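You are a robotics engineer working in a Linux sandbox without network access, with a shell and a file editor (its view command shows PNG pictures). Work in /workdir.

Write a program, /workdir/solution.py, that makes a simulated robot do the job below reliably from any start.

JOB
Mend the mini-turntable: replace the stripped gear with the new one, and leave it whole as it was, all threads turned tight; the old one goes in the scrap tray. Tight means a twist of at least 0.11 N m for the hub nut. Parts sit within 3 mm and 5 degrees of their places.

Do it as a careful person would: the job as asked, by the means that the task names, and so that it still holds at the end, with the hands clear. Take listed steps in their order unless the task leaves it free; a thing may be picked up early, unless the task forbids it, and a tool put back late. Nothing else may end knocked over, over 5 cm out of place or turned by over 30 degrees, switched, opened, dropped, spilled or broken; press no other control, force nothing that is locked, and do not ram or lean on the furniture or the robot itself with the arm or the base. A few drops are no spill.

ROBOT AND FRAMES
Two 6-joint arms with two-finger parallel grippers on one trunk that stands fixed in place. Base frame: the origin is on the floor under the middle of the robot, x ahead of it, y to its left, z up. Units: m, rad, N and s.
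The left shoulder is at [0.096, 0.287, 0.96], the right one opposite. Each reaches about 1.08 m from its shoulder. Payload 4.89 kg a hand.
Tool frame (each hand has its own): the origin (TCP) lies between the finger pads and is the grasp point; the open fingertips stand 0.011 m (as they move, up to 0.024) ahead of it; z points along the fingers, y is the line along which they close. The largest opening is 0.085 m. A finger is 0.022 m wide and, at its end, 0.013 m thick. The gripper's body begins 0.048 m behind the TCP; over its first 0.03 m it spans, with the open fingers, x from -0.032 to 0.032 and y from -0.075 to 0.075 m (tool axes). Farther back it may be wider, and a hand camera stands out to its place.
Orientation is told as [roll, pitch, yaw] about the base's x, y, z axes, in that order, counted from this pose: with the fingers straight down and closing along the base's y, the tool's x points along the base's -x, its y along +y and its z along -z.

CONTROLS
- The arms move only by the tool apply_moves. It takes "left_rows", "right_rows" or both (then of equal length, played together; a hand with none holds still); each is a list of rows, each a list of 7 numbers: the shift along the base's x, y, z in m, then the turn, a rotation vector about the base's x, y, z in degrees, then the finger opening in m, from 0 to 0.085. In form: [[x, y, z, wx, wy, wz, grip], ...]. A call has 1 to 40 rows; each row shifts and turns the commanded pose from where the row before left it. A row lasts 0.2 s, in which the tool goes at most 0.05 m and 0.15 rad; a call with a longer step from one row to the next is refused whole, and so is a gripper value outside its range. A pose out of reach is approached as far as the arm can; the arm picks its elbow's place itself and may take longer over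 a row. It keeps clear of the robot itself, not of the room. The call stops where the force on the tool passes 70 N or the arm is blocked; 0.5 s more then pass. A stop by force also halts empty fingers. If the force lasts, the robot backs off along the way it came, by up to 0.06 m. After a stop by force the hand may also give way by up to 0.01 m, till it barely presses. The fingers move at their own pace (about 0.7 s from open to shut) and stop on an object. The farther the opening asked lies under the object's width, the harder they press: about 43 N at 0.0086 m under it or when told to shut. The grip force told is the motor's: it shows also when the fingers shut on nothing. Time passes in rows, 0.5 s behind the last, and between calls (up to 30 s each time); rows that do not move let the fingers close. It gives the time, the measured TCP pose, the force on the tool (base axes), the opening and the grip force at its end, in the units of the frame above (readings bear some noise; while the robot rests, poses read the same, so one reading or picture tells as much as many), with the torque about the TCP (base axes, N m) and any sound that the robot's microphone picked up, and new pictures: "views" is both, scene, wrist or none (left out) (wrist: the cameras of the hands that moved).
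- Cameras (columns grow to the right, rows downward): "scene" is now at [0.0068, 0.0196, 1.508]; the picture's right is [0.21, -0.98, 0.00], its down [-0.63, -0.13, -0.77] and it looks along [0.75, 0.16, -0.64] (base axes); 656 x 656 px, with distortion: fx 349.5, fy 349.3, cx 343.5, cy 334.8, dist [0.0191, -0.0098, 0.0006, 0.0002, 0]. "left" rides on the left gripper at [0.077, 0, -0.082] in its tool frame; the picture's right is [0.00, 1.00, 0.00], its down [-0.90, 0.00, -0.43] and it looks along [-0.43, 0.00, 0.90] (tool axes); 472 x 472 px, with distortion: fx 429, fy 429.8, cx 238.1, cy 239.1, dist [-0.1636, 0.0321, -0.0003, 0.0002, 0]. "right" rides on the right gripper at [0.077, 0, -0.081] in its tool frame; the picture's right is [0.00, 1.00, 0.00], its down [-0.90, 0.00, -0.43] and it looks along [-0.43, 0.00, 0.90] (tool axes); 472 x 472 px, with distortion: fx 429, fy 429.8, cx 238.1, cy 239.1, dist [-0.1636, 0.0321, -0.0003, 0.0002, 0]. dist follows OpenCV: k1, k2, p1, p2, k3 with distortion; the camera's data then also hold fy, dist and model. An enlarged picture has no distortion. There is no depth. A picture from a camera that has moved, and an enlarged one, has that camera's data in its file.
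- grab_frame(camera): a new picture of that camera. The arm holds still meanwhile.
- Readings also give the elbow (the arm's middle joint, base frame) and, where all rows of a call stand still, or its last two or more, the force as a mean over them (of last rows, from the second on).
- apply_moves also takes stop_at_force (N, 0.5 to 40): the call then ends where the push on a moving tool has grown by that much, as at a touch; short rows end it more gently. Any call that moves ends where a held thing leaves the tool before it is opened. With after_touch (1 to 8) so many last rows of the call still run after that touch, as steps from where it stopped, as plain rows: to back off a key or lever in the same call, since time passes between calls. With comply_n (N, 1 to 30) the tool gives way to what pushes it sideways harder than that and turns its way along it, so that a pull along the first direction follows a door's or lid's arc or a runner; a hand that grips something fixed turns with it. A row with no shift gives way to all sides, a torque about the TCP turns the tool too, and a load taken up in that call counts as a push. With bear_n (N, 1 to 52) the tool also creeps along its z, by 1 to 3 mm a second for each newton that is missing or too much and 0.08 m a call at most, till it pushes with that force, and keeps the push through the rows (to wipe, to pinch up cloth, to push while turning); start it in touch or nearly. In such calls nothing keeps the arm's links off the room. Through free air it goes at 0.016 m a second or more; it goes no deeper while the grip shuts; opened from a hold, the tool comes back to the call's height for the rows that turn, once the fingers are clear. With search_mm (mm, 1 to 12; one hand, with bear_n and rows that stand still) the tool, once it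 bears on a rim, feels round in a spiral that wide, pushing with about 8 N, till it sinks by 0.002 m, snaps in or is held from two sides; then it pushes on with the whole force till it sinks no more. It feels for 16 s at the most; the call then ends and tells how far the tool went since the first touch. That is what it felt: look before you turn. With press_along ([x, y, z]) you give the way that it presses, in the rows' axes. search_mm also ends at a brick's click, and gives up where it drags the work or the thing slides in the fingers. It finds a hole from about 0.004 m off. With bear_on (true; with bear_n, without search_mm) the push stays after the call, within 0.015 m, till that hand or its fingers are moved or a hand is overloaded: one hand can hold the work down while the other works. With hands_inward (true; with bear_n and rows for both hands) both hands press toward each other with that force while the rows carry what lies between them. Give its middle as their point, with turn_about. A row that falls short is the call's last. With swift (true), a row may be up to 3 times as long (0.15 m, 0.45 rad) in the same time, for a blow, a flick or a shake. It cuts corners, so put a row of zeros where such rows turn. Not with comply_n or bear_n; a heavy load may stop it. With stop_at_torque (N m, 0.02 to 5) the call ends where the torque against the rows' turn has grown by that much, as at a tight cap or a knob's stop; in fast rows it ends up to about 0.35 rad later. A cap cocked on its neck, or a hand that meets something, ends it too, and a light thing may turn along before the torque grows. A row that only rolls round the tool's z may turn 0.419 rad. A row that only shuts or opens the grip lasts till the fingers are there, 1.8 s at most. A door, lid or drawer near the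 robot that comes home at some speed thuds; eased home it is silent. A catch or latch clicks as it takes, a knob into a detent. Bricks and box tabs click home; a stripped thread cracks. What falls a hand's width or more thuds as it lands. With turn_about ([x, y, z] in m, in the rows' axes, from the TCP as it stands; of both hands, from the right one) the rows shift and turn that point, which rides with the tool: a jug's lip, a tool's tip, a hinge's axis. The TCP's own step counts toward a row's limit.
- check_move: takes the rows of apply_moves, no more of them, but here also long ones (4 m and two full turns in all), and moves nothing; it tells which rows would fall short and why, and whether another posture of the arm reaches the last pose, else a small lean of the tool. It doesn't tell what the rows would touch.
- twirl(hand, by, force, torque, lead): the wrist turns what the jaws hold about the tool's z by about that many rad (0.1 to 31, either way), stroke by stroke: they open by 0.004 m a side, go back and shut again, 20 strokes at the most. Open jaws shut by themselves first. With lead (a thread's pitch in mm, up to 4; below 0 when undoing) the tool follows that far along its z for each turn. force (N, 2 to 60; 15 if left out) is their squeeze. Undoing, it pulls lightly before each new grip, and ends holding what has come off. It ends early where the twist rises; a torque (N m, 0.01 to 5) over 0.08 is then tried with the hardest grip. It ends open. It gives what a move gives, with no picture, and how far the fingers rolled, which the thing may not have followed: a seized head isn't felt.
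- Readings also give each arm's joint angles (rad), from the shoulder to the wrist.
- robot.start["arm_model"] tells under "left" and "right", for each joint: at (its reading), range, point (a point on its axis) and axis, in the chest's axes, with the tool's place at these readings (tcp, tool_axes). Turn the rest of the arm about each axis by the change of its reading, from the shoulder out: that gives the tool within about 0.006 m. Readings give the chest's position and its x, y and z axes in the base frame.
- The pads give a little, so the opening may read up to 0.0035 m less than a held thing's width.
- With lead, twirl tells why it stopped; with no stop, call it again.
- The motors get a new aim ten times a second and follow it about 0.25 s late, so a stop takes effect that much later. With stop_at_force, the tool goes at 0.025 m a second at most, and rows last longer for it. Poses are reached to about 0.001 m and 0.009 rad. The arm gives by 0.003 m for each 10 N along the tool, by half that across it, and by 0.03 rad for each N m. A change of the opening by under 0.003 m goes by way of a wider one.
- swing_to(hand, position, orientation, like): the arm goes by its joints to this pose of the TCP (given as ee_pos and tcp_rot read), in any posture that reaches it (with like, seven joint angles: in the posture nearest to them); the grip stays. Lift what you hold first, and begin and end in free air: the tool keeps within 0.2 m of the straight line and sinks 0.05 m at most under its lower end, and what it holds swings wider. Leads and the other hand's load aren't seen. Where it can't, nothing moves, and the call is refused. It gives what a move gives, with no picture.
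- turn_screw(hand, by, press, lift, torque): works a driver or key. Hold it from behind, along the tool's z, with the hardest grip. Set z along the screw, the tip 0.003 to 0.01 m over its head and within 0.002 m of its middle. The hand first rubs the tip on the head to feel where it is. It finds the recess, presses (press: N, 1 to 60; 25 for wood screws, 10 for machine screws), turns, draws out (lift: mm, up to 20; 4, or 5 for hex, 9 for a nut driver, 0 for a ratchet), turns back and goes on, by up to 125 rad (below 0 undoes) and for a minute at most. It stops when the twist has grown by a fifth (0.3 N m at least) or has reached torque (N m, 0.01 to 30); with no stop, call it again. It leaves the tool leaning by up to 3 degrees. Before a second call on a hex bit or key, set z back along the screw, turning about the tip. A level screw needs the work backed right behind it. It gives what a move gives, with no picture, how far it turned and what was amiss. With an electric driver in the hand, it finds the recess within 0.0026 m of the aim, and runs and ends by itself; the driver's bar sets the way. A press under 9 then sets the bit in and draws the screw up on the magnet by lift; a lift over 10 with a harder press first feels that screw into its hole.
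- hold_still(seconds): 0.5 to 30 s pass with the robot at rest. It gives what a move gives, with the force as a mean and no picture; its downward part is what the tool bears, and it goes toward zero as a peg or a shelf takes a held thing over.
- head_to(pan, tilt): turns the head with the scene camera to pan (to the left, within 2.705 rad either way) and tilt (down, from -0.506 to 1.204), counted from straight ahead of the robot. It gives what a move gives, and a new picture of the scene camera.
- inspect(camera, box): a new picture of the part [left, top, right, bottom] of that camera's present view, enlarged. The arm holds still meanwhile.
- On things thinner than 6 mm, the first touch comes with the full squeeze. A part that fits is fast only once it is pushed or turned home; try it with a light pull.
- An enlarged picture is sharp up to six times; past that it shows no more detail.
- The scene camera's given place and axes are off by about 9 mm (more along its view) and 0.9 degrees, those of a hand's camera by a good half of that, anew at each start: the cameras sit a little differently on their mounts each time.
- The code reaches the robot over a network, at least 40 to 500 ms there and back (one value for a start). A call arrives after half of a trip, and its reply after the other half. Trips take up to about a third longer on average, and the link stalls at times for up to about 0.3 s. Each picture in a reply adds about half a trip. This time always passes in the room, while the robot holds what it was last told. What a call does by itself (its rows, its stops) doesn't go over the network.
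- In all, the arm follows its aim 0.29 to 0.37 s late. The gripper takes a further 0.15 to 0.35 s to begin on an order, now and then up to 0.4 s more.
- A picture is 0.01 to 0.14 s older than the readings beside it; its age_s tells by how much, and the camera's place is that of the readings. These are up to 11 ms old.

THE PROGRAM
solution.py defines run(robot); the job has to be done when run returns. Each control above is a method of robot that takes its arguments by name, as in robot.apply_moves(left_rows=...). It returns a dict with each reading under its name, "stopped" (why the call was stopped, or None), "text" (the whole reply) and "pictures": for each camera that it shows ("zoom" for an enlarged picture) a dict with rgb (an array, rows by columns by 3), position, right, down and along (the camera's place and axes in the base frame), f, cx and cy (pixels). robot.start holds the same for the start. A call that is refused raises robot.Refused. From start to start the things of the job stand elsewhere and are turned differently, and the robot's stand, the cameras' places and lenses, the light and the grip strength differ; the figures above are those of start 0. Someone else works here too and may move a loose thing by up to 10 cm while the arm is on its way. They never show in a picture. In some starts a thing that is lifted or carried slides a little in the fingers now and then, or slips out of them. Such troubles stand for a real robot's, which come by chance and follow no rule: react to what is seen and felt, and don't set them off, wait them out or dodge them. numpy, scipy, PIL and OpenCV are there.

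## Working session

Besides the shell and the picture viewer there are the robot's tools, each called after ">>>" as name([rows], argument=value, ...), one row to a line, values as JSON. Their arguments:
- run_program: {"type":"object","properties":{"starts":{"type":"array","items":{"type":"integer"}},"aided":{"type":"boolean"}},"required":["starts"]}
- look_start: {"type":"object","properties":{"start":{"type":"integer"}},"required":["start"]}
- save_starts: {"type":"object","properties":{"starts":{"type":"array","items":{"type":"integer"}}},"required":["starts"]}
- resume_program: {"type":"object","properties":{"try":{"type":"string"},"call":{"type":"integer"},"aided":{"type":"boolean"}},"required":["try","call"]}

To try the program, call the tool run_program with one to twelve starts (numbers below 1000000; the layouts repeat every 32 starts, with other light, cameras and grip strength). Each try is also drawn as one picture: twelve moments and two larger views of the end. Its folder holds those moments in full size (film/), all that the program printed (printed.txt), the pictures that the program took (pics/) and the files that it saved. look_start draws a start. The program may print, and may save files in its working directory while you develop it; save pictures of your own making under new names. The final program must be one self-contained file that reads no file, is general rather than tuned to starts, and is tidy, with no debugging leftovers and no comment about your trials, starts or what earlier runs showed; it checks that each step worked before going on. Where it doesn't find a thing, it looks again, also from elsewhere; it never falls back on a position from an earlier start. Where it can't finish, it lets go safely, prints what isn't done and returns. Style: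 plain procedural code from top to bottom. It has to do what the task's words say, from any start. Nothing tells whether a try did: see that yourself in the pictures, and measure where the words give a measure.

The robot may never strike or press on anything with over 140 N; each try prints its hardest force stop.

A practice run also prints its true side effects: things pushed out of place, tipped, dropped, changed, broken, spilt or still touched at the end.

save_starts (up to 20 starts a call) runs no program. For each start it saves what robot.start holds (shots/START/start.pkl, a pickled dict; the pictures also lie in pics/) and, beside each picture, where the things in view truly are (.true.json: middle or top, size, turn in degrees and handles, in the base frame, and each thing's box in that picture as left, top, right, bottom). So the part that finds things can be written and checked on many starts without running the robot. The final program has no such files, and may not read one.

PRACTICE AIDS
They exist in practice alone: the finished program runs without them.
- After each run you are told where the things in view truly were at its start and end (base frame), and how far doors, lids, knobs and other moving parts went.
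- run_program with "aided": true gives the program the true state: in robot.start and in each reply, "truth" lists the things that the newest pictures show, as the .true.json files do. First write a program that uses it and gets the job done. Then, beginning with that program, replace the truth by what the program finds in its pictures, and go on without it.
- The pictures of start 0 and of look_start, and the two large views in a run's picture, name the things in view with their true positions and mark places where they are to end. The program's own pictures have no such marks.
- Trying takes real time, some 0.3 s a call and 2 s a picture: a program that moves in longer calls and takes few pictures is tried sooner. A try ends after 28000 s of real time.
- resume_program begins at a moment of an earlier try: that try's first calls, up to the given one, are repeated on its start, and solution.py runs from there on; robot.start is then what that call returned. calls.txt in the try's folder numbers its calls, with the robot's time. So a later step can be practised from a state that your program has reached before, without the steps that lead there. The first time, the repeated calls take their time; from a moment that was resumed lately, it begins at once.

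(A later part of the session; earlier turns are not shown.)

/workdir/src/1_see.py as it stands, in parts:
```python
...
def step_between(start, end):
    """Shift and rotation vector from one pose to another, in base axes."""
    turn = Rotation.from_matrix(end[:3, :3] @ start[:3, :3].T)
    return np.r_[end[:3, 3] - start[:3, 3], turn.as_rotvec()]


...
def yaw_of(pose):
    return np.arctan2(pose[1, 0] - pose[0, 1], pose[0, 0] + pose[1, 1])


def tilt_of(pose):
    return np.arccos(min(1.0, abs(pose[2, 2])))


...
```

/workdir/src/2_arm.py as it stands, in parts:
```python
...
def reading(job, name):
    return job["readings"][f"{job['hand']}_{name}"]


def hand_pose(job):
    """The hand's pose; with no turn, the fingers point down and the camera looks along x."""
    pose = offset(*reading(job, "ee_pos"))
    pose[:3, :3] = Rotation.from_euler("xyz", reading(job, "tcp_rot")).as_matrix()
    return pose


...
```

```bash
# ---------------------------------------------------------------------------

TOUCH = 4.0  # N


def come_down_on(job, name, grip):
    """Bring the open fingers round a part. Gives False if the look from above shows it elsewhere."""
    job["grip"] = GRIPS[name]["opening"]
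    go_to(job, hover_over(job, job["things"][name] @ grip))
    if not confirm(job, name):
        return False
    tool = job["things"][name] @ grip
    go_to(job, raised(tool, 0.03), within=0.0007)
    if feel_to(job, tool[2, 3], TOUCH, 0.005) > 0.002:
        raise RuntimeError("the fingers met something on their way down")
    return True


def shut_on(job, name, grip):
    """Shut the fingers on a part and note how it sits in them."""
    set_grip(job, 0)
    if not holding(job, name):
        raise RuntimeError("the fingers did not get hold of it")
    part = job["things"].pop(name)
    if on_spindle(job, part):
        job["homes"].setdefault(name, part)
    job["held"], job["hold"] = name, np.linalg.inv(grip)
    job["hold"][[0, 2], 3] = (np.linalg.inv(hand_pose(job)) @ part)[[0, 2], 3]


def lift(job):
    """Lift the hand, clear of the spindle if it is there, and on to where it can travel."""
    tool = hand_pose(job)
    part = tool @ job["hold"] if job["held"] else tool
    rise = 0.03
    if job["held"] and on_spindle(job, part):
        rise = max(0.01, job["level"] + SPINDLE_TIP + 0.006 - part[2, 3])
    if feel_to(job, tool[2, 3] + rise, 12, 0.005) < -0.003:
        raise RuntimeError("the hand is held down")
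    tool = hand_pose(job)
    go_to(job, tool @ offset(z=max(0, job["level"] + TRAVEL_HEIGHT - tool[2, 3]) / tool[2, 2]))


def release(job):
    """Open the fingers and note the part where the hand has put it."""
    name, part = job["held"], hand_pose(job) @ job["hold"]
    height = part[2, 3] if on_spindle(job, part) else job["level"] + TRAY_FLOOR * in_tray(job, part)
    job["things"][name] = offset(*part[:2, 3], height, yaw=yaw_of(part))
    job["held"] = None
    set_grip(job, GRIPS[name]["opening"])


def in_tray(job, pose):
    return "tray" in job["things"] and apart(pose, job["things"]["tray"]) < 0.03


def feeling_moves(name, short):
    """Shifts and turns to try, for a part that stands so far over its seat."""
    shifts = [(radius * np.cos(angle), radius * np.sin(angle), 0) for radius, count in ((0.0007, 6), (0.0014, 10))
              for angle in np.arange(count) * 2 * np.pi / count]
    turns = {"new gear": (3, -3, 6, -6), "bridge": (1.2, -1.2, 2.4, -2.4),
             "platter": [sign * turn for turn in range(3, 31, 3) for sign in (1, -1)]}.get(name, ())
    on_teeth = short < (0.013 if name == "bridge" else 0.0095)
    return [(0, 0, np.radians(turn)) for turn in turns if on_teeth] + shifts


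def seat_part(job, goal):
    """Slide the held part down the spindle; where it sticks, feel round for the way in."""
    name, grip = job["held"], np.linalg.inv(job["hold"])
    height = (goal @ grip)[2, 3]
    go_to(job, raised(goal @ grip, job["level"] + SPINDLE_TIP + 0.004 - goal[2, 3]), within=0.0004)
    short = feel_to(job, height - 0.002, TOUCH) - 0.002
    while short > 0.002:
        stuck, centre = short, goal
        for x, y, turn in feeling_moves(name, stuck):
            goal = centre @ offset(x, y, yaw=turn)
            play(job, steps_to(job, raised(goal @ grip, stuck + 0.0015), 0.002))
            short = feel_to(job, height - 0.002, TOUCH) - 0.002
            if short < stuck - 0.002:
                break
        else:
            raise RuntimeError(f"it sticks {1000 * short:.0f} mm over its seat")


def lay(job, destination):
    """Bring the held part to the spindle, the tray or the board, let go and look at it."""
    hand, name = job["hand"], job["held"]
    for _ in range(3):
        goal = choose_goal(job, hand, name, job["hold"], goals_for(job, name, destination))
        if goal is None:
            raise RuntimeError(f"it cannot be brought to the {destination}")
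        go_to(job, hover_over(job, goal @ np.linalg.inv(job["hold"])))
        view = look(job)
        if not check_hold(job, view) and destination == "spindle":
            raise RuntimeError("it has slid in the fingers")
        if destination == "spindle":
            check_axis(job, view)
        if destination != "tray" or check_tray(job, view):
            break
    else:
        raise RuntimeError("the tray does not stay in its place")
    if destination != "board":
        goal[:2, 3] = job["things"]["base" if destination == "spindle" else "tray"][:2, 3]
    tool = goal @ np.linalg.inv(job["hold"])
    if destination == "spindle":
        seat_part(job, goal)
    else:
        go_to(job, raised(tool, 0.035))
        feel_to(job, tool[2, 3] + 0.006, TOUCH, 0.005)
        if feel_to(job, tool[2, 3] - 0.0015, TOUCH) > 0.006:
            job["blocked"].append(transform(goal, SHAPES[name]["solids"][0]))
            raise RuntimeError("something is in its way")
    release(job)
    tool = hand_pose(job)
    go_to(job, raised(tool, 0.03))
    go_to(job, hover_over(job, tool))
    confirm(job, name)


def check_tray(job, view):
    """Measure the tray's place, past the held gear. Gives whether it is still where it was."""
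    expected = job["things"]["tray"]
    view = covered(view, [transform(hand_pose(job) @ job["hold"], corners) for corners in SHAPES[job["held"]]["solids"]])
    pose, score = match_near(view, SHAPES["tray"], expected, 0.012, 0.15)
    if score < SURE:
        pose, score = match_on_bench(job, view, "tray", expected)
    if score < SURE:
        job["lost at"] = job["things"].pop("tray")
        raise RuntimeError("the tray is not where it was")
    job["things"]["tray"] = pose
    return apart(pose, expected) < 0.015


def let_go(job):
    """After a mishap: lay a held part on the board, open the fingers and lift the hand."""
    try:
        if job["held"]:
            lift(job)
            lay(job, "board")
    except RuntimeError:
        if job["held"]:
            feel_to(job, job["level"] + 0.015, TOUCH)
            release(job)
    set_grip(job, max(0.04, min(WIDE_OPEN, reading(job, "grip_width") + 0.012)))
    lift(job)


def lies_at(job, name, destination):
    part = job["things"][name]
    if destination == "spindle":
        return on_spindle(job, part) and part[2, 3] < job["level"] + SEATS[name] + PILOT * (name == "nut") + 0.0025
    if destination == "tray":
        return in_tray(job, part)
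    return apart(part, job["things"]["base"]) > 0.09


def carry(job, name, destination):
    """Bring a part to the spindle, the tray or the board, by way of the board if it is too far for one grip."""
    for _ in range(12):
        try:
            stop = destination
            if not job["held"]:
                missing = [thing for thing in (name, "tray") if thing not in job["things"]]
                if missing:
                    search(job, missing, job["lost at"])
                if lies_at(job, name, destination):
                    return
                choice = choose_grip(job, name, stop)
                if choice is None:
                    stop = "board"
                    choice = choose_grip(job, name, stop)
                if choice is None:
                    raise RuntimeError("no hand can get at it")
                hand, grip = choice
                use_hand(job, hand)
                if hand not in job["mounts"]:
                    job["things"][name] = calibrate(job, SHAPES[name], job["things"][name], 0.015)
                if not come_down_on(job, name, grip):
                    continue
                shut_on(job, name, grip)
            lift(job)
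            lay(job, stop)
        except RuntimeError as trouble:
            print(f"{name}: {trouble}; trying again")
            let_go(job)
    raise RuntimeError(f"the {name} could not be brought to the {destination}")


# ---------------------------------------------------------------------------
# The hub nut
# ---------------------------------------------------------------------------

PITCH = 1.0  # mm
TIGHT = 0.16  # N m, safely over the 0.11 asked for


def turn_nut(job, by, rise, **options):
    """Twirl the nut, which stands so far over its seat. Gives why that stopped and the angle turned."""
    pose = offset(*job["things"]["nut"][:2, 3], job["level"] + SEATS["nut"] + rise + GRIPS["nut"]["height"],
                  yaw=bearing(job, job["hand"], job["things"]["nut"]))
    go_to(job, pose, within=0.0007)
    reply = command(job, "twirl", hand=job["hand"], by=by, force=30, lead=float(np.sign(by)) * PITCH, **options)
    job["grip"] = GRIPS["nut"]["opening"]
    return str(reply["stopped"]), abs(reply["fingers rolled"])


def reach_nut(job):
    """Bring the main hand's open fingers round the nut on the spindle. Gives their pose on it."""
    use_hand(job, job["main"])
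    for _ in range(3):
        choice = choose_grip(job, "nut", "board")
        if choice and come_down_on(job, "nut", choice[1]):
            return choice[1]
    raise RuntimeError("the hand cannot get at the hub nut")


def undo_nut(job):
    """Undo the hub nut until it comes off its thread; it is then held."""
    reach_nut(job)
    turned = 0.0
    for _ in range(7):
        rise = min(PILOT, turned * PITCH / 1000 / (2 * np.pi))
        why, angle = turn_nut(job, -14, rise)
        turned += angle
        if "come off" in why:
            job["things"]["nut"] = hand_pose(job) @ offset(z=-GRIPS["nut"]["height"])
            shut_on(job, "nut", offset(z=GRIPS["nut"]["height"]))
            job["thread"] = turned
            return
    raise RuntimeError("the hub nut does not come off")


def tighten_nut(job):
    """Screw the hub nut down until its twist rises, and see that it sits on the platter."""
    reach_nut(job)
    turned = 0.0
    for _ in range(7):
        rise = max(0.0, PILOT - turned * PITCH / 1000 / (2 * np.pi))
        why, angle = turn_nut(job, 14, rise, torque=TIGHT)
        turned += angle
        if "torque asked for" in why:
            break
    else:
        raise RuntimeError("the hub nut does not get tight")
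    tool = hand_pose(job)
    go_to(job, raised(tool, 0.03))
    go_to(job, hover_over(job, tool))
    confirm(job, "nut")
    if job["things"]["nut"][2, 3] > job["level"] + SEATS["nut"] + 0.002:
        raise RuntimeError("the hub nut got tight before it was down on the platter")


# ---------------------------------------------------------------------------
# The job
# ---------------------------------------------------------------------------


def new_job(robot):
    chest = offset(*robot.start["chest position"])
    chest[:3, :3] = np.array(robot.start["chest axes"]).T
    return {"robot": robot, "readings": dict(robot.start), "arms": robot.start["arm_model"], "chest": chest,
            "hand": "left", "grip": WIDE_OPEN, "held": None, "hold": None, "level": BENCH_HEIGHT,
            "mounts": {}, "things": {}, "homes": {}, "blocked": []}


def mend(job):
    survey(job)
    undo_nut(job)
    for name in ("nut", "platter", "ring", "bridge"):
        carry(job, name, "board")
    carry(job, "old gear", "tray")
    job["homes"]["new gear"] = job["homes"]["old gear"]
    for name in ("new gear", "bridge", "ring", "platter", "nut"):
        carry(job, name, "spindle")
    tighten_nut(job)


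def run(robot):
    job = new_job(robot)
    try:
        mend(job)
        print("Done.")
    except RuntimeError as trouble:
        print("Not done:", trouble)
        let_go(job)
    park(job)
EOF
cat > t_plan.py <<'EOF'
from t_common import *
exec(open('src/2_arm.py').read()); exec(open('src/3_job.py').read())
class R: pass
for i in range(32):
    r=R(); r.start=pickle.load(open(f'shots/{i}/start.pkl','rb')); T={}
    for c in ('scene','left','right'):
        for t in json.load(open(f'shots/{i}/pics/000_{c}.true.json'))['things']: T[t['name']]=t
    P=lambda n,z=0.765:offset(*(T[n].get('centre') or T[n].get('top'))[:2],z,yaw=np.radians(T[n]['yaw']))
    job=new_job(r); f=P('mini-turntable platter'); th=job['things']; t0=time.time()
    job['main']=min(HANDS,key=lambda h:apart(arm_root(job,h),f))
    th.update(frame=f,base=f.copy(),tray=P('scrap tray')); th['new gear']=P('gear'); th.update({n:raised(f,SEATS[n]) for n in STACK})
    job['homes']={n:f for n in SEATS}
    out=[]
    def sim(n,d):
        for k in range(3):
            stop=d; c=choose_grip(job,n,d)
            if c is None: stop='board'; c=choose_grip(job,n,stop)
            if c is None: out.append(f'{n}: FAIL'); return
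            g=choose_goal(job,c[0],n,np.linalg.inv(c[1]),goals_for(job,n,stop))
            if 'gear' in n or tilt_of(c[1])>0: out.append('%s>%s %s %.2f h%d room%d'%(n[:3],stop[:4],c[0][0],step_between(np.eye(4),offset(yaw=-yaw_of(c[1]))@c[1])[4],np.degrees(yaw_of(th[n]@c[1])),1000*room_at(job,n,th[n],th[n]@c[1])))
            th[n]=g
            if stop==d: return
        out.append(f'{n}: LOOP')
    for n in STACK[:4]: sim(n,'board')
    if i==0: print({n:np.round((np.linalg.inv(f)@th[n])[:2,3],3) for n in STACK})
    sim('old gear','tray')
    for n in ('new gear','bridge','ring','platter','nut'): sim(n,'spindle')
    print(i,' | '.join(out),'%.0fs'%(time.time()-t0),[can_reach(job,h,arm_root(job,h)@offset(x=.38,z=.17)) for h in HANDS])
EOF
python3 t_plan.py
```

```text
{'nut': array([-0.135, -0.05 ]), 'platter': array([-0.25, -0.08]), 'ring': array([-0.145,  0.05 ]), 'bridge': array([-0.265,  0.065]), 'old gear': array([0., 0.])}
0 old>boar l 0.00 h-15 room15 | old>tray l 0.40 h-15 room14 | new>spin l 0.00 h-35 room43 8s [True, True]
1 old>boar l 0.00 h-15 room15 | old>tray l 0.75 h-135 room31 | new>boar l -0.20 h-5 room24 | new>spin l 0.00 h-45 room12 12s [True, True]
2 old>boar l 0.00 h-15 room15 | old>tray l 0.40 h-15 room14 | new>spin l 0.00 h57 room18 8s [True, True]
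3 old>boar l 0.00 h-15 room15 | old>tray l 0.40 h-15 room14 | new>spin l 0.00 h7 room11 10s [True, True]
4 old>tray r 0.00 h0 room9 | new>spin r 0.00 h20 room30 3s [True, True]
5 old>tray r 0.00 h0 room9 | new>spin r 0.00 h15 room19 3s [True, True]
6 old>boar l 0.00 h-15 room15 | old>tray l 0.40 h-75 room14 | new>spin l 0.00 h-31 room9 10s [True, True]
7 old>boar l 0.00 h-15 room15 | old>tray l 0.40 h44 room30 | new>spin l 0.00 h-11 room18 9s [True, True]
8 old>boar l 0.00 h-15 room15 | old>tray l 0.40 h-15 room14 | new>boar l -0.20 h-17 room34 | new>spin l 0.00 h-15 room11 8s [True, True]
9 old>boar l 0.00 h-15 room15 | old>tray r 0.40 h44 room30 | new>boar r 0.00 h40 room48 | new>spin l 0.00 h-15 room11 13s [True, True]
10 old>boar l 0.00 h-15 room15 | old>tray l 0.75 h-135 room31 | new>boar l -0.20 h-47 room32 | new>spin l 0.00 h-15 room11 14s [True, True]
11 old>boar l 0.00 h-15 room15 | old>tray l 0.20 h-15 room12 | new>boar l -0.20 h-36 room19 | new>spin l 0.00 h-45 room13 10s [True, True]
12 old>tray l 0.00 h-15 room15 | new>spin l 0.00 h-57 room22 3s [True, True]
13 old>boar l 0.00 h-15 room15 | old>tray l 0.40 h-15 room14 | new>boar l -0.20 h-53 room34 | new>spin l 0.00 h-15 room11 10s [True, True]
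14 old>boar l 0.00 h-15 room15 | old>tray l 0.40 h44 room30 | new>boar l -0.20 h-27 room28 | new>spin l 0.00 h-15 room11 10s [True, True]
15 old>boar l 0.00 h-15 room15 | old>tray l 0.75 h-135 room31 | new>boar l -0.20 h-2 room30 | new>spin l 0.00 h-15 room11 15s [True, True]
16 old>tray r 0.00 h0 room9 | new>spin r 0.00 h-6 room43 4s [True, True]
17 old>tray l 0.00 h-15 room15 | new>spin l 0.00 h-57 room30 3s [True, True]
18 old>boar l 0.00 h-15 room15 | old>tray r 0.40 h44 room30 | new>boar l -0.20 h-22 room24 | new>spin l 0.00 h-15 room11 15s [True, True]
19 old>boar l 0.00 h-15 room15 | old>tray r 0.75 h105 room14 | new>boar l -0.20 h15 room12 | new>spin l 0.00 h-45 room12 16s [True, True]
20 old>boar l 0.00 h-15 room15 | old>tray l 0.40 h-15 room14 | new>spin l 0.00 h-42 room34 8s [True, True]
21 old>boar l 0.00 h-15 room15 | old>tray r 0.40 h44 room30 | new>boar r 0.00 h42 room62 | new>spin l 0.00 h-15 room11 15s [True, True]
22 old>boar l 0.00 h-15 room15 | old>tray l 0.20 h-15 room12 | new>spin l 0.00 h-46 room17 6s [True, True]
23 old>boar l 0.00 h-15 room15 | old>tray l 0.40 h-15 room14 | new>boar l -0.20 h-41 room17 | new>spin l 0.00 h-15 room11 8s [True, True]
24 old>boar l 0.00 h-15 room15 | old>tray r 0.40 h44 room30 | new>boar r 0.00 h39 room45 | new>spin l 0.00 h-15 room11 12s [True, True]
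25 old>boar l 0.00 h-15 room15 | old>tray l 0.40 h-75 room14 | new>boar l -0.20 h-31 room34 | new>spin l 0.00 h-15 room11 8s [True, True]
26 old>boar l 0.00 h-15 room15 | old>tray l 0.20 h-15 room12 | new>spin l 0.00 h-42 room30 8s [True, True]
27 old>boar l 0.00 h-15 room15 | old>tray l 0.40 h-75 room14 | new>boar r 0.00 h28 room33 | new>spin l 0.00 h-15 room11 11s [True, True]
28 old>boar l 0.00 h-15 room15 | old>tray l 0.60 h-75 room14 | new>boar l -0.20 h-50 room28 | new>spin l 0.00 h-15 room11 13s [True, True]
29 old>boar l 0.00 h-15 room15 | old>tray l 0.20 h-15 room12 | new>spin l 0.00 h-1 room30 6s [True, True]
30 old>boar l 0.00 h-15 room15 | old>tray l 0.20 h-15 room12 | new>spin l 0.00 h-7 room30 5s [True, True]
31 old>boar l 0.00 h-15 room15 | old>tray l 0.60 h44 room23 | new>spin l 0.00 h-8 room34 11s [True, True]
```

```bash
cd /workdir && cat > src/9_dev.py <<'EOF'


# ======== development logging ========
import pickle, time, traceback
_N = [0]; _TRUTH = {}
_NAMES = {"nut": "hub nut", "platter": "mini-turntable platter", "ring": "slip ring", "bridge": "gear bridge",
          "old gear": "stripped gear", "new gear": "gear", "tray": "scrap tray", "base": "mini-turntable base"}
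def _f(p): return '(%.1f %.1f %.1f) yaw %.1f tilt %.1f' % (*(p[:3, 3] * 1000), np.degrees(yaw_of(p)), np.degrees(tilt_of(p)))
def _t(name):
    t = _TRUTH.get(_NAMES.get(name))
    return '' if not t else ' TRUE %s foot %s yaw %s tilt %s' % ((t.get('centre') or t.get('top'))[:2], t.get('foot_top_z', [0])[0], t.get('yaw'), t.get('tilt'))
def _log(job, *a): print('[%d %.0fs]' % (_N[0], job['readings']['clock']), *a)
_command = command
def command(job, control, **k):
    r = _command(job, control, **k); _N[0] += 1
    for t in r.get('truth') or []: _TRUTH[t['name']] = t
    sounds = [l for l in r['text'].split('\n') if 'sound' in l or 'heard' in l]
    if r.get('stopped') or sounds or control == 'twirl':
        _log(job, '   ', control, _f(hand_pose(job)), 'w %.1f' % (1000 * reading(job, 'grip_width')), r.get('fingers rolled', ''), r.get('stopped'), sounds or '')
    return r
def _wrap(name, before=None, after=None):
    fn = globals()[name]
    def w(*a, **k):
        if before: before(*a, **k)
        r = fn(*a, **k)
        if after: after(r, *a, **k)
        return r
    globals()[name] = w
_Q = []
def _save(job, tag):
    pickle.dump({k: v for k, v in job.items() if k not in ('robot', 'readings')}, open('state_%03d_%s.pkl' % (_N[0], tag.replace(' ', '_')), 'wb'))
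_wrap('quality', after=lambda r, *a: _Q.append(round(float(r), 2)))
def _q():
    q = _Q[-5:]; _Q.clear(); return 'q%s' % q
_wrap('find_board', after=lambda r, job: _log(job, 'board', _f(r), _q()))
_wrap('calibrate', after=lambda r, job, *a: _log(job, 'calibrated', job['hand'], _f(r), np.round(step_between(np.eye(4), job['mounts'][job['hand']]) * 1000, 1), _q(), _t('nut')))
_wrap('search', after=lambda r, job, names, near: [_log(job, 'search', n, _f(job['things'][n]), _q(), _t(n)) for n in names])
_wrap('confirm', after=lambda r, job, n: _log(job, '  confirm', n, r, _f(job['things'][n]), _q(), _t(n)))
_wrap('check_hold', before=lambda job, v: _log(job, '  hold was', _f(job['hold'])), after=lambda r, job, v: _log(job, '  hold', r, _f(job['hold']), _q(), '=>', _f(hand_pose(job) @ job['hold']), _t(job['held'])))
_wrap('check_axis', after=lambda r, job, v: _log(job, '  axis', _f(job['things']['base']), _q(), _t('base')))
_wrap('check_tray', after=lambda r, job, v: _log(job, '  tray', r, _f(job['things']['tray']), _q(), _t('tray')))
_wrap('shut_on', after=lambda r, job, n, g: _log(job, '  shut', job['hand'], _f(hand_pose(job)), 'w %.1f' % (1000 * reading(job, 'grip_width')), reading(job, 'finger_force')))
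_wrap('release', before=lambda job: _log(job, '  release', _f(hand_pose(job) @ job['hold']), reading(job, 'wrist_force')))
_wrap('carry', before=lambda job, n, d: (_log(job, 'CARRY', n, d), _save(job, n + '_' + d)))
_wrap('undo_nut', before=lambda job: (_log(job, 'UNDO'), _save(job, 'undo')))
_wrap('tighten_nut', before=lambda job: (_log(job, 'TIGHTEN'), _save(job, 'tighten')))
_run = run
def run(robot):
    t = time.time()
    try: _run(robot)
    except Exception: print(traceback.format_exc())
    print('real %.0f s, cpu %.0f s, calls %d' % (time.time() - t, time.process_time(), _N[0]))
EOF
cat > build.sh <<'EOF'
#!/bin/bash
cd /workdir
if [ "$1" = final ]; then cat src/1_see.py src/2_arm.py src/3_job.py > solution.py
else cat src/1_see.py src/2_arm.py src/3_job.py src/9_dev.py $1 > solution.py; fi
python3 -m py_compile solution.py && wc -l solution.py
EOF
chmod +x build.sh; ./build.sh
```

```text
1271 solution.py
```

>>> run_program(starts=[0], aided=true)

```text
start 0: the program ran to its end; ended at 407 s after 134 calls; force stops 0; side effects: none; picture: runs/015_start0/film.png
truly, at the start (base frame, m): gear middle [0.873, 0.115, 0.781], turned 114.0 degrees; mini-turntable platter middle [0.796, 0.265, 0.826], turned -45.0 degrees; hub nut middle [0.796, 0.265, 0.844], turned -45.0 degrees; scrap tray top [0.99, 0.07, 0.769], turned -45.0 degrees; mini-turntable base middle [0.796, 0.265, 0.807], turned -45.0 degrees; repair board middle [0.781, 0.251, 0.756], turned -45.0 degrees; yellow painting t-shirt middle [0.664, 0.759, 0.784]
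truly, at the end (base frame, m): gear middle [0.873, 0.115, 0.781], turned 114.0 degrees; gear bridge middle [0.655, 0.5, 0.768], turned -46.0 degrees; mini-turntable platter middle [0.563, 0.387, 0.776], turned -45.0 degrees; stripped gear middle [0.991, 0.072, 0.785], turned 165.0 degrees; scrap tray top [0.99, 0.07, 0.769], turned -45.0 degrees; scrap tray middle [0.99, 0.07, 0.776], turned -45.0 degrees; mini-turntable base middle [0.795, 0.264, 0.807], turned -45.0 degrees; repair board middle [0.781, 0.251, 0.756], turned -45.0 degrees; turntable leaflet middle [1.135, 0.344, 0.873], turned -58.0 degrees
q[0.63]  TRUE [0.703, 0.172] foot 0.765 yaw -45.0 tilt 0
[112 372s]   confirm old gear True (703.5 172.8 765.0) yaw -45.2 tilt 0.0 q[0.63]  TRUE [0.703, 0.172] foot 0.765 yaw -45.0 tilt 0
[116 378s]   shut left (709.1 171.5 804.0) yaw -15.1 tilt 22.5 w 20.1 42.9
[120 387s]   hold was (9.6 0.0 -38.2) yaw -30.0 tilt 22.9
[120 387s]   hold False (10.8 0.7 -37.7) yaw -30.0 tilt 22.9 q[0.66, 0.68] => (960.1 61.4 866.7) yaw 164.9 tilt 0.0  TRUE [0.961, 0.064] foot 0.866 yaw 165.0 tilt 0
[120 387s]   tray True (990.6 69.7 765.0) yaw -45.2 tilt 0.0 q[0.86]  TRUE [0.99, 0.07] foot 0.765 yaw -45.0 tilt 0
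[123 393s]   release (990.9 69.9 769.0) yaw 164.8 tilt 0.1 [0.0, 0.1, 4.0]
[127 397s]   confirm old gear True (990.5 70.2 769.0) yaw 164.9 tilt 0.0 q[0.67]  TRUE [0.991, 0.072] foot 0.769 yaw 165.0 tilt 0
[127 397s] CARRY new gear spindle
new gear: the hand did not get to its place; trying again
Not done: the hand is held down
Traceback (most recent call last):
  File "solution.py", line 1111, in carry
    if not come_down_on(job, name, grip):
           ~~~~~~~~~~~~^^^^^^^^^^^^^^^^^
  File "solution.py", line 942, in come_down_on
    go_to(job, hover_over(job, job["things"][name] @ grip))
    ~~~~~^^^^^^^^^^^^^^^^^^^^^^^^^^^^^^^^^^^^^^^^^^^^^^^^^^
  File "solution.py", line 557, in go_to
    raise RuntimeError("the hand did not get to its place")
RuntimeError: the hand did not get to its place

During handling of the above exception, another exception occurred:

Traceback (most recent call last):
  File "solution.py", line 1214, in run
    mend(job)
    ~~~~^^^^^
  File "solution.py", line 1207, in mend
    carry(job, name, "spindle")
    ~~~~~^^^^^^^^^^^^^^^^^^^^^^
  File "solution.py", line 1244, in w
    r = fn(*a, **k)
  File "solution.py", line 1118, in carry
    let_go(job)
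    ~~~~~~^^^^^
  File "solution.py", line 1078, in let_go
    lift(job)
    ~~~~^^^^^
  File "solution.py", line 972, in lift
    raise RuntimeError("the hand is held down")
RuntimeError: the hand is held down

During handling of the above exception, another exception occurred:

Traceback (most recent call last):
  File "solution.py", line 1269, in run
    try: _run(robot)
         ~~~~^^^^^^^
  File "solution.py", line 1218, in run
    let_go(job)
    ~~~~~~^^^^^
  File "solution.py", line 1078, in let_go
    lift(job)
    ~~~~^^^^^
  File "solution.py", line 972, in lift
    raise RuntimeError("the hand is held down")
RuntimeError: the hand is held down

real 405 s, cpu 30 s, calls 134
```

```bash
cd /workdir; head -n 62 runs/015_start0/printed.txt | cut -c1-260; ls runs/015_start0; tail -n 12 runs/015_start0/calls.txt
```

```text
[1 1s] board (818.0 274.4 765.0) yaw -44.6 tilt 0.0 q[0.38, 0.3, 0.47, 0.31, 0.75]
[17 35s] calibrated left (794.8 264.2 765.0) yaw -44.6 tilt 0.0 [-0.2  0.5  2.8 -8.2 -9.4 -3.3] q[0.92, 0.91, 0.89, 0.9, 0.91]  TRUE [0.796, 0.265] foot 0.837 yaw -45.0 tilt 0
[22 42s] search new gear (872.6 114.5 765.0) yaw -65.8 tilt 0.0 q[0.0, 0.89, 0.62, 0.42, 0.49]  TRUE [0.873, 0.115] foot 0.765 yaw 114.0 tilt 0
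[22 42s] search tray (989.3 69.9 765.0) yaw -45.0 tilt 0.0 q[]  TRUE [0.99, 0.07] foot 0.765 yaw -45.0 tilt 0
[22 42s] UNDO
[24 46s]   confirm nut True (794.7 264.1 837.0) yaw -45.2 tilt 0.0 q[0.9]  TRUE [0.796, 0.265] foot 0.837 yaw -45.0 tilt 0
[28 114s]     twirl (795.3 265.5 865.3) yaw 148.2 tilt 0.5 w 35.5 -12.235 None 
[30 187s]     twirl (795.4 263.7 867.9) yaw 69.6 tilt 0.6 w 35.4 -13.998 None 
[32 242s]     twirl (795.6 264.5 873.9) yaw 147.2 tilt 0.5 w 23.7 -12.217 it has come off its thread and is still held 
[33 242s]   shut left (795.6 264.4 873.8) yaw 147.2 tilt 0.5 w 23.7 43.5
[33 242s] CARRY nut board
[37 251s]   hold was (0.1 0.0 -25.9) yaw 0.0 tilt 0.0
[37 251s]   hold True (-0.4 -1.2 -25.9) yaw 0.0 tilt 0.0 q[0.86, 0.89] => (662.8 326.0 878.3) yaw -44.9 tilt 0.1  TRUE [0.663, 0.327] foot 0.878 yaw 164.0 tilt 0
[40 257s]   release (663.4 325.3 765.0) yaw -45.4 tilt 0.1 [-0.4, 0.2, 3.0]
[44 261s]   confirm nut True (663.9 325.3 765.0) yaw -45.4 tilt 0.0 q[0.89]  TRUE [0.664, 0.326] foot 0.765 yaw 163.0 tilt 0
[44 261s] CARRY platter board
[46 263s]   confirm platter True (794.8 264.3 814.8) yaw -45.2 tilt 0.0 q[0.9]  TRUE [0.795, 0.265] foot 0.815 yaw -45.0 tilt 0
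[50 270s]   shut left (795.3 264.1 844.7) yaw -14.7 tilt 0.4 w 40.9 41.8
[54 276s]   hold was (-0.3 0.0 -29.9) yaw -30.0 tilt 0.0
[54 276s]   hold True (-0.2 -0.6 -29.9) yaw -30.0 tilt 0.0 q[0.86, 0.89] => (561.8 383.3 875.0) yaw -45.1 tilt 0.2  TRUE [0.562, 0.384] foot 0.875 yaw -45.0 tilt 0
[57 283s]     apply_moves (563.1 386.6 794.9) yaw -15.1 tilt 0.3 w 40.9  stopped in row 4 (left hand): the force on the tool changed by as much as was asked; the commanded pose now lies on the row's line, as far along as the tool got 
[57 283s]   release (562.9 386.1 765.0) yaw -45.1 tilt 0.3 [-0.8, 0.3, 0.4]
[61 287s]   confirm platter True (562.7 386.2 765.0) yaw -45.1 tilt 0.0 q[0.94]  TRUE [0.563, 0.387] foot 0.765 yaw -45.0 tilt 0
[61 287s] CARRY ring board
[63 290s]   confirm ring True (794.6 263.2 807.0) yaw -45.2 tilt 0.0 q[0.8]  TRUE [0.795, 0.264] foot 0.807 yaw -45.0 tilt 0
[66 296s]   shut left (793.9 263.2 828.4) yaw -15.3 tilt 0.2 w 53.7 42.4
[70 302s]   hold was (0.6 0.0 -21.4) yaw -30.0 tilt 0.0
[70 302s]   hold True (0.2 -1.0 -21.4) yaw -30.0 tilt 0.0 q[0.82, 0.88] => (727.3 402.1 884.1) yaw -45.3 tilt 0.2  TRUE [0.728, 0.403] foot 0.884 yaw -45.0 tilt 0
[73 308s]     apply_moves (729.4 403.1 786.8) yaw -15.3 tilt 0.1 w 53.7  stopped in row 4 (left hand): the force on the tool changed by as much as was asked; the commanded pose now lies on the row's line, as far along as the tool got 
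[73 308s]   release (729.4 402.1 765.4) yaw -45.3 tilt 0.1 [0.0, -1.1, 0.3]
[77 312s]   confirm ring True (729.1 402.1 765.0) yaw -45.3 tilt 0.0 q[0.87]  TRUE [0.73, 0.403] foot 0.765 yaw -46.0 tilt 0
[77 312s] CARRY bridge board
[79 315s]   confirm bridge True (794.8 263.5 801.0) yaw -45.1 tilt 0.0 q[0.91]  TRUE [0.795, 0.264] foot 0.801 yaw -45.0 tilt 0
[82 321s]   shut left (795.2 264.1 822.7) yaw -44.7 tilt 0.6 w 54.1 42.7
[86 328s]   hold was (-0.1 0.0 -21.7) yaw 0.0 tilt 0.0
[86 328s]   hold True (-0.2 -1.0 -21.7) yaw -0.0 tilt 0.0 q[0.81, 0.82] => (653.6 497.2 883.2) yaw -45.3 tilt 0.1  TRUE [0.654, 0.498] foot 0.882 yaw -46.0 tilt 1
[89 335s]     apply_moves (655.5 499.6 787.4) yaw -45.3 tilt 0.2 w 54.1  stopped in row 4 (left hand): the force on the tool changed by as much as was asked; the commanded pose now lies on the row's line, as far along as the tool got 
[89 335s]   release (654.7 499.0 765.7) yaw -45.3 tilt 0.2 [-1.5, 0.2, 0.0]
[93 339s]   confirm bridge True (654.8 499.2 765.0) yaw -45.5 tilt 0.0 q[0.8]  TRUE [0.655, 0.5] foot 0.765 yaw -46.0 tilt 0
[93 339s] CARRY old gear tray
[95 343s]   confirm old gear True (794.4 263.9 790.0) yaw -47.1 tilt 0.0 q[0.47]  TRUE [0.794, 0.263] foot 0.79 yaw -47.0 tilt 0
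[99 349s]   shut left (794.6 264.4 825.3) yaw -17.3 tilt 0.2 w 20.1 42.8
[103 356s]   hold was (-0.1 0.0 -35.3) yaw -30.0 tilt 0.0
[103 356s]   hold True (0.8 -0.8 -35.3) yaw -30.0 tilt 0.0 q[0.64, 0.65] => (702.3 172.7 868.9) yaw -45.2 tilt 0.4  TRUE [0.702, 0.172] foot 0.869 yaw -45.0 tilt 1
[106 362s]   release (704.3 172.6 765.0) yaw -45.2 tilt 0.3 [1.0, 1.2, 3.3]
[110 366s]   confirm old gear True (703.7 172.7 765.0) yaw -45.0 tilt 0.0 q[0.63]  TRUE [0.703, 0.172] foot 0.765 yaw -45.0 tilt 0
[112 372s]   confirm old gear True (703.5 172.8 765.0) yaw -45.2 tilt 0.0 q[0.63]  TRUE [0.703, 0.172] foot 0.765 yaw -45.0 tilt 0
[116 378s]   shut left (709.1 171.5 804.0) yaw -15.1 tilt 22.5 w 20.1 42.9
[120 387s]   hold was (9.6 0.0 -38.2) yaw -30.0 tilt 22.9
[120 387s]   hold False (10.8 0.7 -37.7) yaw -30.0 tilt 22.9 q[0.66, 0.68] => (960.1 61.4 866.7) yaw 164.9 tilt 0.0  TRUE [0.961, 0.064] foot 0.866 yaw 165.0 tilt 0
[120 387s]   tray True (990.6 69.7 765.0) yaw -45.2 tilt 0.0 q[0.86]  TRUE [0.99, 0.07] foot 0.765 yaw -45.0 tilt 0
[123 393s]   release (990.9 69.9 769.0) yaw 164.8 tilt 0.1 [0.0, 0.1, 4.0]
[127 397s]   confirm old gear True (990.5 70.2 769.0) yaw 164.9 tilt 0.0 q[0.67]  TRUE [0.991, 0.072] foot 0.769 yaw 165.0 tilt 0
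[127 397s] CARRY new gear spindle
new gear: the hand did not get to its place; trying again
Not done: the hand is held down
Traceback (most recent call last):
  File "solution.py", line 1111, in carry
    if not come_down_on(job, name, grip):
           ~~~~~~~~~~~~^^^^^^^^^^^^^^^^^
  File "solution.py", line 942, in come_down_on
    go_to(job, hover_over(job, job["things"][name] @ grip))
calls.txt
film
film.png
pics
printed.txt
solution.py
state_022_undo.pkl
state_033_nut_board.pkl
state_044_platter_board.pkl
state_061_ring_board.pkl
state_077_bridge_board.pkl
state_093_old_gear_tray.pkl
state_127_new_gear_spindle.pkl
123 393.0 s apply_moves
124 394.6 s apply_moves
125 395.7 s apply_moves
126 397.0 s apply_moves
127 397.1 s grab_frame
128 399.3 s apply_moves
129 400.2 s apply_moves
130 401.2 s apply_moves
131 402.5 s apply_moves
132 404.2 s apply_moves
133 405.6 s apply_moves
134 407.3 s apply_moves
```

View /workdir/runs/015_start0/film.png

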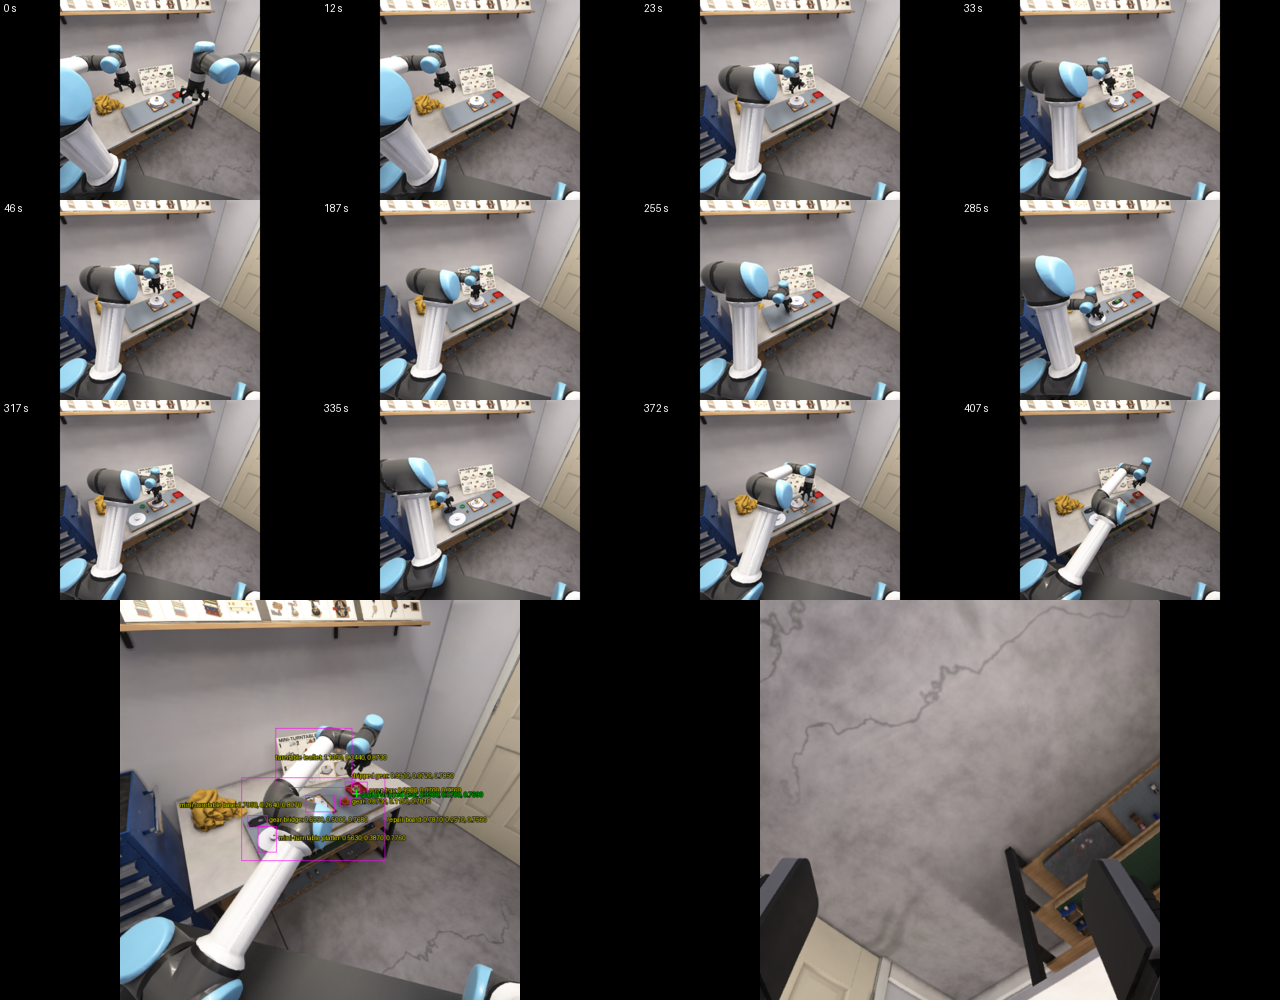

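```bash
cd /workdir && cat src/2_arm.py
```

```text
# ---------------------------------------------------------------------------
# Moving the arms
# ---------------------------------------------------------------------------
# The job is a dict. Of it, "hand" is the hand at work, "held" the name of the
# part in it, "hold" that part's pose in the hand's frame, and "things" the
# poses of the things as they were last seen.

HANDS = ("left", "right")
WIDE_OPEN = 0.085
TRAVEL_HEIGHT = 0.14  # of the TCP over the board: a held part clears the spindle
JOINT_MARGIN = 0.17


def command(job, control, **arguments):
    """Run one of the robot's controls and keep its readings."""
    reply = getattr(job["robot"], control)(**arguments)
    job["readings"].update(reply)
    return reply


def reading(job, name):
    return job["readings"][f"{job['hand']}_{name}"]


def hand_pose(job):
    """The hand's pose; with no turn, the fingers point down and the camera looks along x."""
    pose = offset(*reading(job, "ee_pos"))
    pose[:3, :3] = Rotation.from_euler("xyz", reading(job, "tcp_rot")).as_matrix()
    return pose


def raised(pose, height):
    return offset(z=height) @ pose


def arm_root(job, hand):
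    return job["chest"] @ offset(*job["arms"][hand]["point"][0])


def bearing(job, hand, pose):
    """The direction from the arm's root to a pose."""
    x, y = pose[:2, 3] - arm_root(job, hand)[:2, 3]
    return np.arctan2(y, x)


def joints_for(job, hand, goal):
    """The joint angles that put the hand at a pose, or None if it is out of reach."""
    arm = job["arms"][hand]
    points, axes, at = (np.array(arm[key]) for key in ("point", "axis", "at"))
    low, high = np.array(arm["range"]).T
    home = offset(*arm["tcp"])
    home[:3, :3] = np.array(arm["tool_axes"]).T * [-1, 1, -1]
    swing = wrapped(bearing(job, hand, goal) - bearing(job, hand, job["chest"] @ home))
    goal = np.linalg.inv(job["chest"]) @ goal
    angles = at.copy()
    angles[0] += swing * axes[0, 2]
    angles[-1] += wrapped(yaw_of(goal) - yaw_of(home) - swing) * axes[-1, 2]
    for _ in range(20):
        chain, lines = np.eye(4), []
        for point, axis, turn in zip(points, axes, angles - at):
            lines.append([chain[:3, :3] @ point + chain[:3, 3], chain[:3, :3] @ axis])
            link = np.eye(4)
            link[:3, :3] = cv2.Rodrigues(axis * turn)[0]
            link[:3, 3] = point - link[:3, :3] @ point
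            chain = chain @ link
        reached, lines = chain @ home, np.array(lines)
        miss = step_between(reached, goal)
        if np.linalg.norm(miss) < 0.0005:
            angles[-1] = wrapped(angles[-1])
            return angles if low[-1] + JOINT_MARGIN < angles[-1] < high[-1] - JOINT_MARGIN else None
        slopes = np.c_[np.cross(lines[:, 1], reached[:3, 3] - lines[:, 0]), lines[:, 1]]
        step = slopes @ np.linalg.solve(slopes.T @ slopes + 1e-4 * np.eye(6), miss)
        angles += step / max(1, 2.5 * abs(step).max())
        margin = np.minimum(JOINT_MARGIN, (high - low) / 2)
        angles[:-1] = np.clip(angles, low + margin, high - margin)[:-1]
    return None


def can_reach(job, hand, *poses):
    return all(joints_for(job, hand, pose) is not None for pose in poses)


def play(job, steps, **options):
    """Play steps (m, rad) with the hand at work. Gives why they stopped, or None."""
    rows = [[float(value) for value in (*step[:3], *np.degrees(step[3:]), job["grip"])] for step in steps]
    for first in range(0, len(rows), 40):
        stopped = command(job, "apply_moves", **{job["hand"] + "_rows": rows[first:first + 40]}, **options)["stopped"]
        if job["held"] and ("left the tool" in str(stopped) or not holding(job, job["held"])):
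            job["lost at"] = hand_pose(job) @ job["hold"]
            job["held"] = None
            raise RuntimeError("it slipped out of the fingers")
        if stopped:
            return stopped
    return None


def holding(job, name):
    return abs(reading(job, "grip_width") - GRIPS[name]["width"]) < 0.004


def set_grip(job, opening):
    job["grip"] = opening
    play(job, np.zeros((1, 6)))


def steps_to(job, goal, length):
    """Steps to a pose in a straight line, turning the way that the wrist can."""
    hand, start = job["hand"], hand_pose(job)
    turn = wrapped(yaw_of(goal) - yaw_of(start))
    angles = joints_for(job, hand, goal)
    if angles is not None:
        uprights = np.array(job["arms"][hand]["axis"])[[0, -1], 2]
        by_joints = (angles - reading(job, "joint angles"))[[0, -1]] @ uprights
        turn = by_joints + wrapped(turn - by_joints)
    leans = [step_between(np.eye(4), offset(yaw=-yaw_of(pose)) @ pose)[3:] for pose in (start, goal)]
    shift = goal[:3, 3] - start[:3, 3]
    count = int(max(np.linalg.norm(shift) / length, np.hypot(turn, np.linalg.norm(leans[1] - leans[0])) / 0.13)) + 1
    way = [offset(*start[:3, 3] + share * shift, yaw=yaw_of(start) + share * turn)
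           @ offset(0, 0, 0, *leans[0] + share * (leans[1] - leans[0])) for share in np.linspace(0, 1, count + 1)]
    return [step_between(one, other) for one, other in zip(way, way[1:])]


def go_to(job, goal, within=0.002):
    """Move through free air, and correct until the hand is there."""
    for _ in range(3):
        stopped = play(job, steps_to(job, goal, 0.04) + [np.zeros(6)])
        if stopped:
            raise RuntimeError(stopped)
        miss = step_between(hand_pose(job), goal)
        if np.linalg.norm(miss[:2]) < within and abs(miss[2]) < 0.002 and np.linalg.norm(miss[3:]) < 0.02:
            return
    if np.linalg.norm(miss[:3]) > 0.003 or np.linalg.norm(miss[3:]) > 0.03:
        raise RuntimeError("the hand did not get to its place")


def feel_to(job, height, force, length=0.002):
    """Go straight up or down to a height, but stop at a touch. Gives how far the hand is over it."""
    rise = height - hand_pose(job)[2, 3]
    count = int(abs(rise) / length) + 1
    play(job, [np.array([0, 0, rise / count, 0, 0, 0])] * count, stop_at_force=force)
    return hand_pose(job)[2, 3] - height


def hover_over(job, pose):
    """Where the hand waits and looks before it comes down to a pose."""
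    back = max(0.04, (job["level"] + TRAVEL_HEIGHT - pose[2, 3] - 0.03) / pose[2, 2])
    return raised(pose, 0.03) @ offset(z=back)


def park(job):
    """Take the hand at work away to the front of its own arm's root."""
    go_to(job, arm_root(job, job["hand"]) @ offset(x=0.38, z=0.17), within=0.003)


def use_hand(job, hand):
    if hand != job["hand"]:
        park(job)
        job["hand"], job["grip"] = hand, WIDE_OPEN
```

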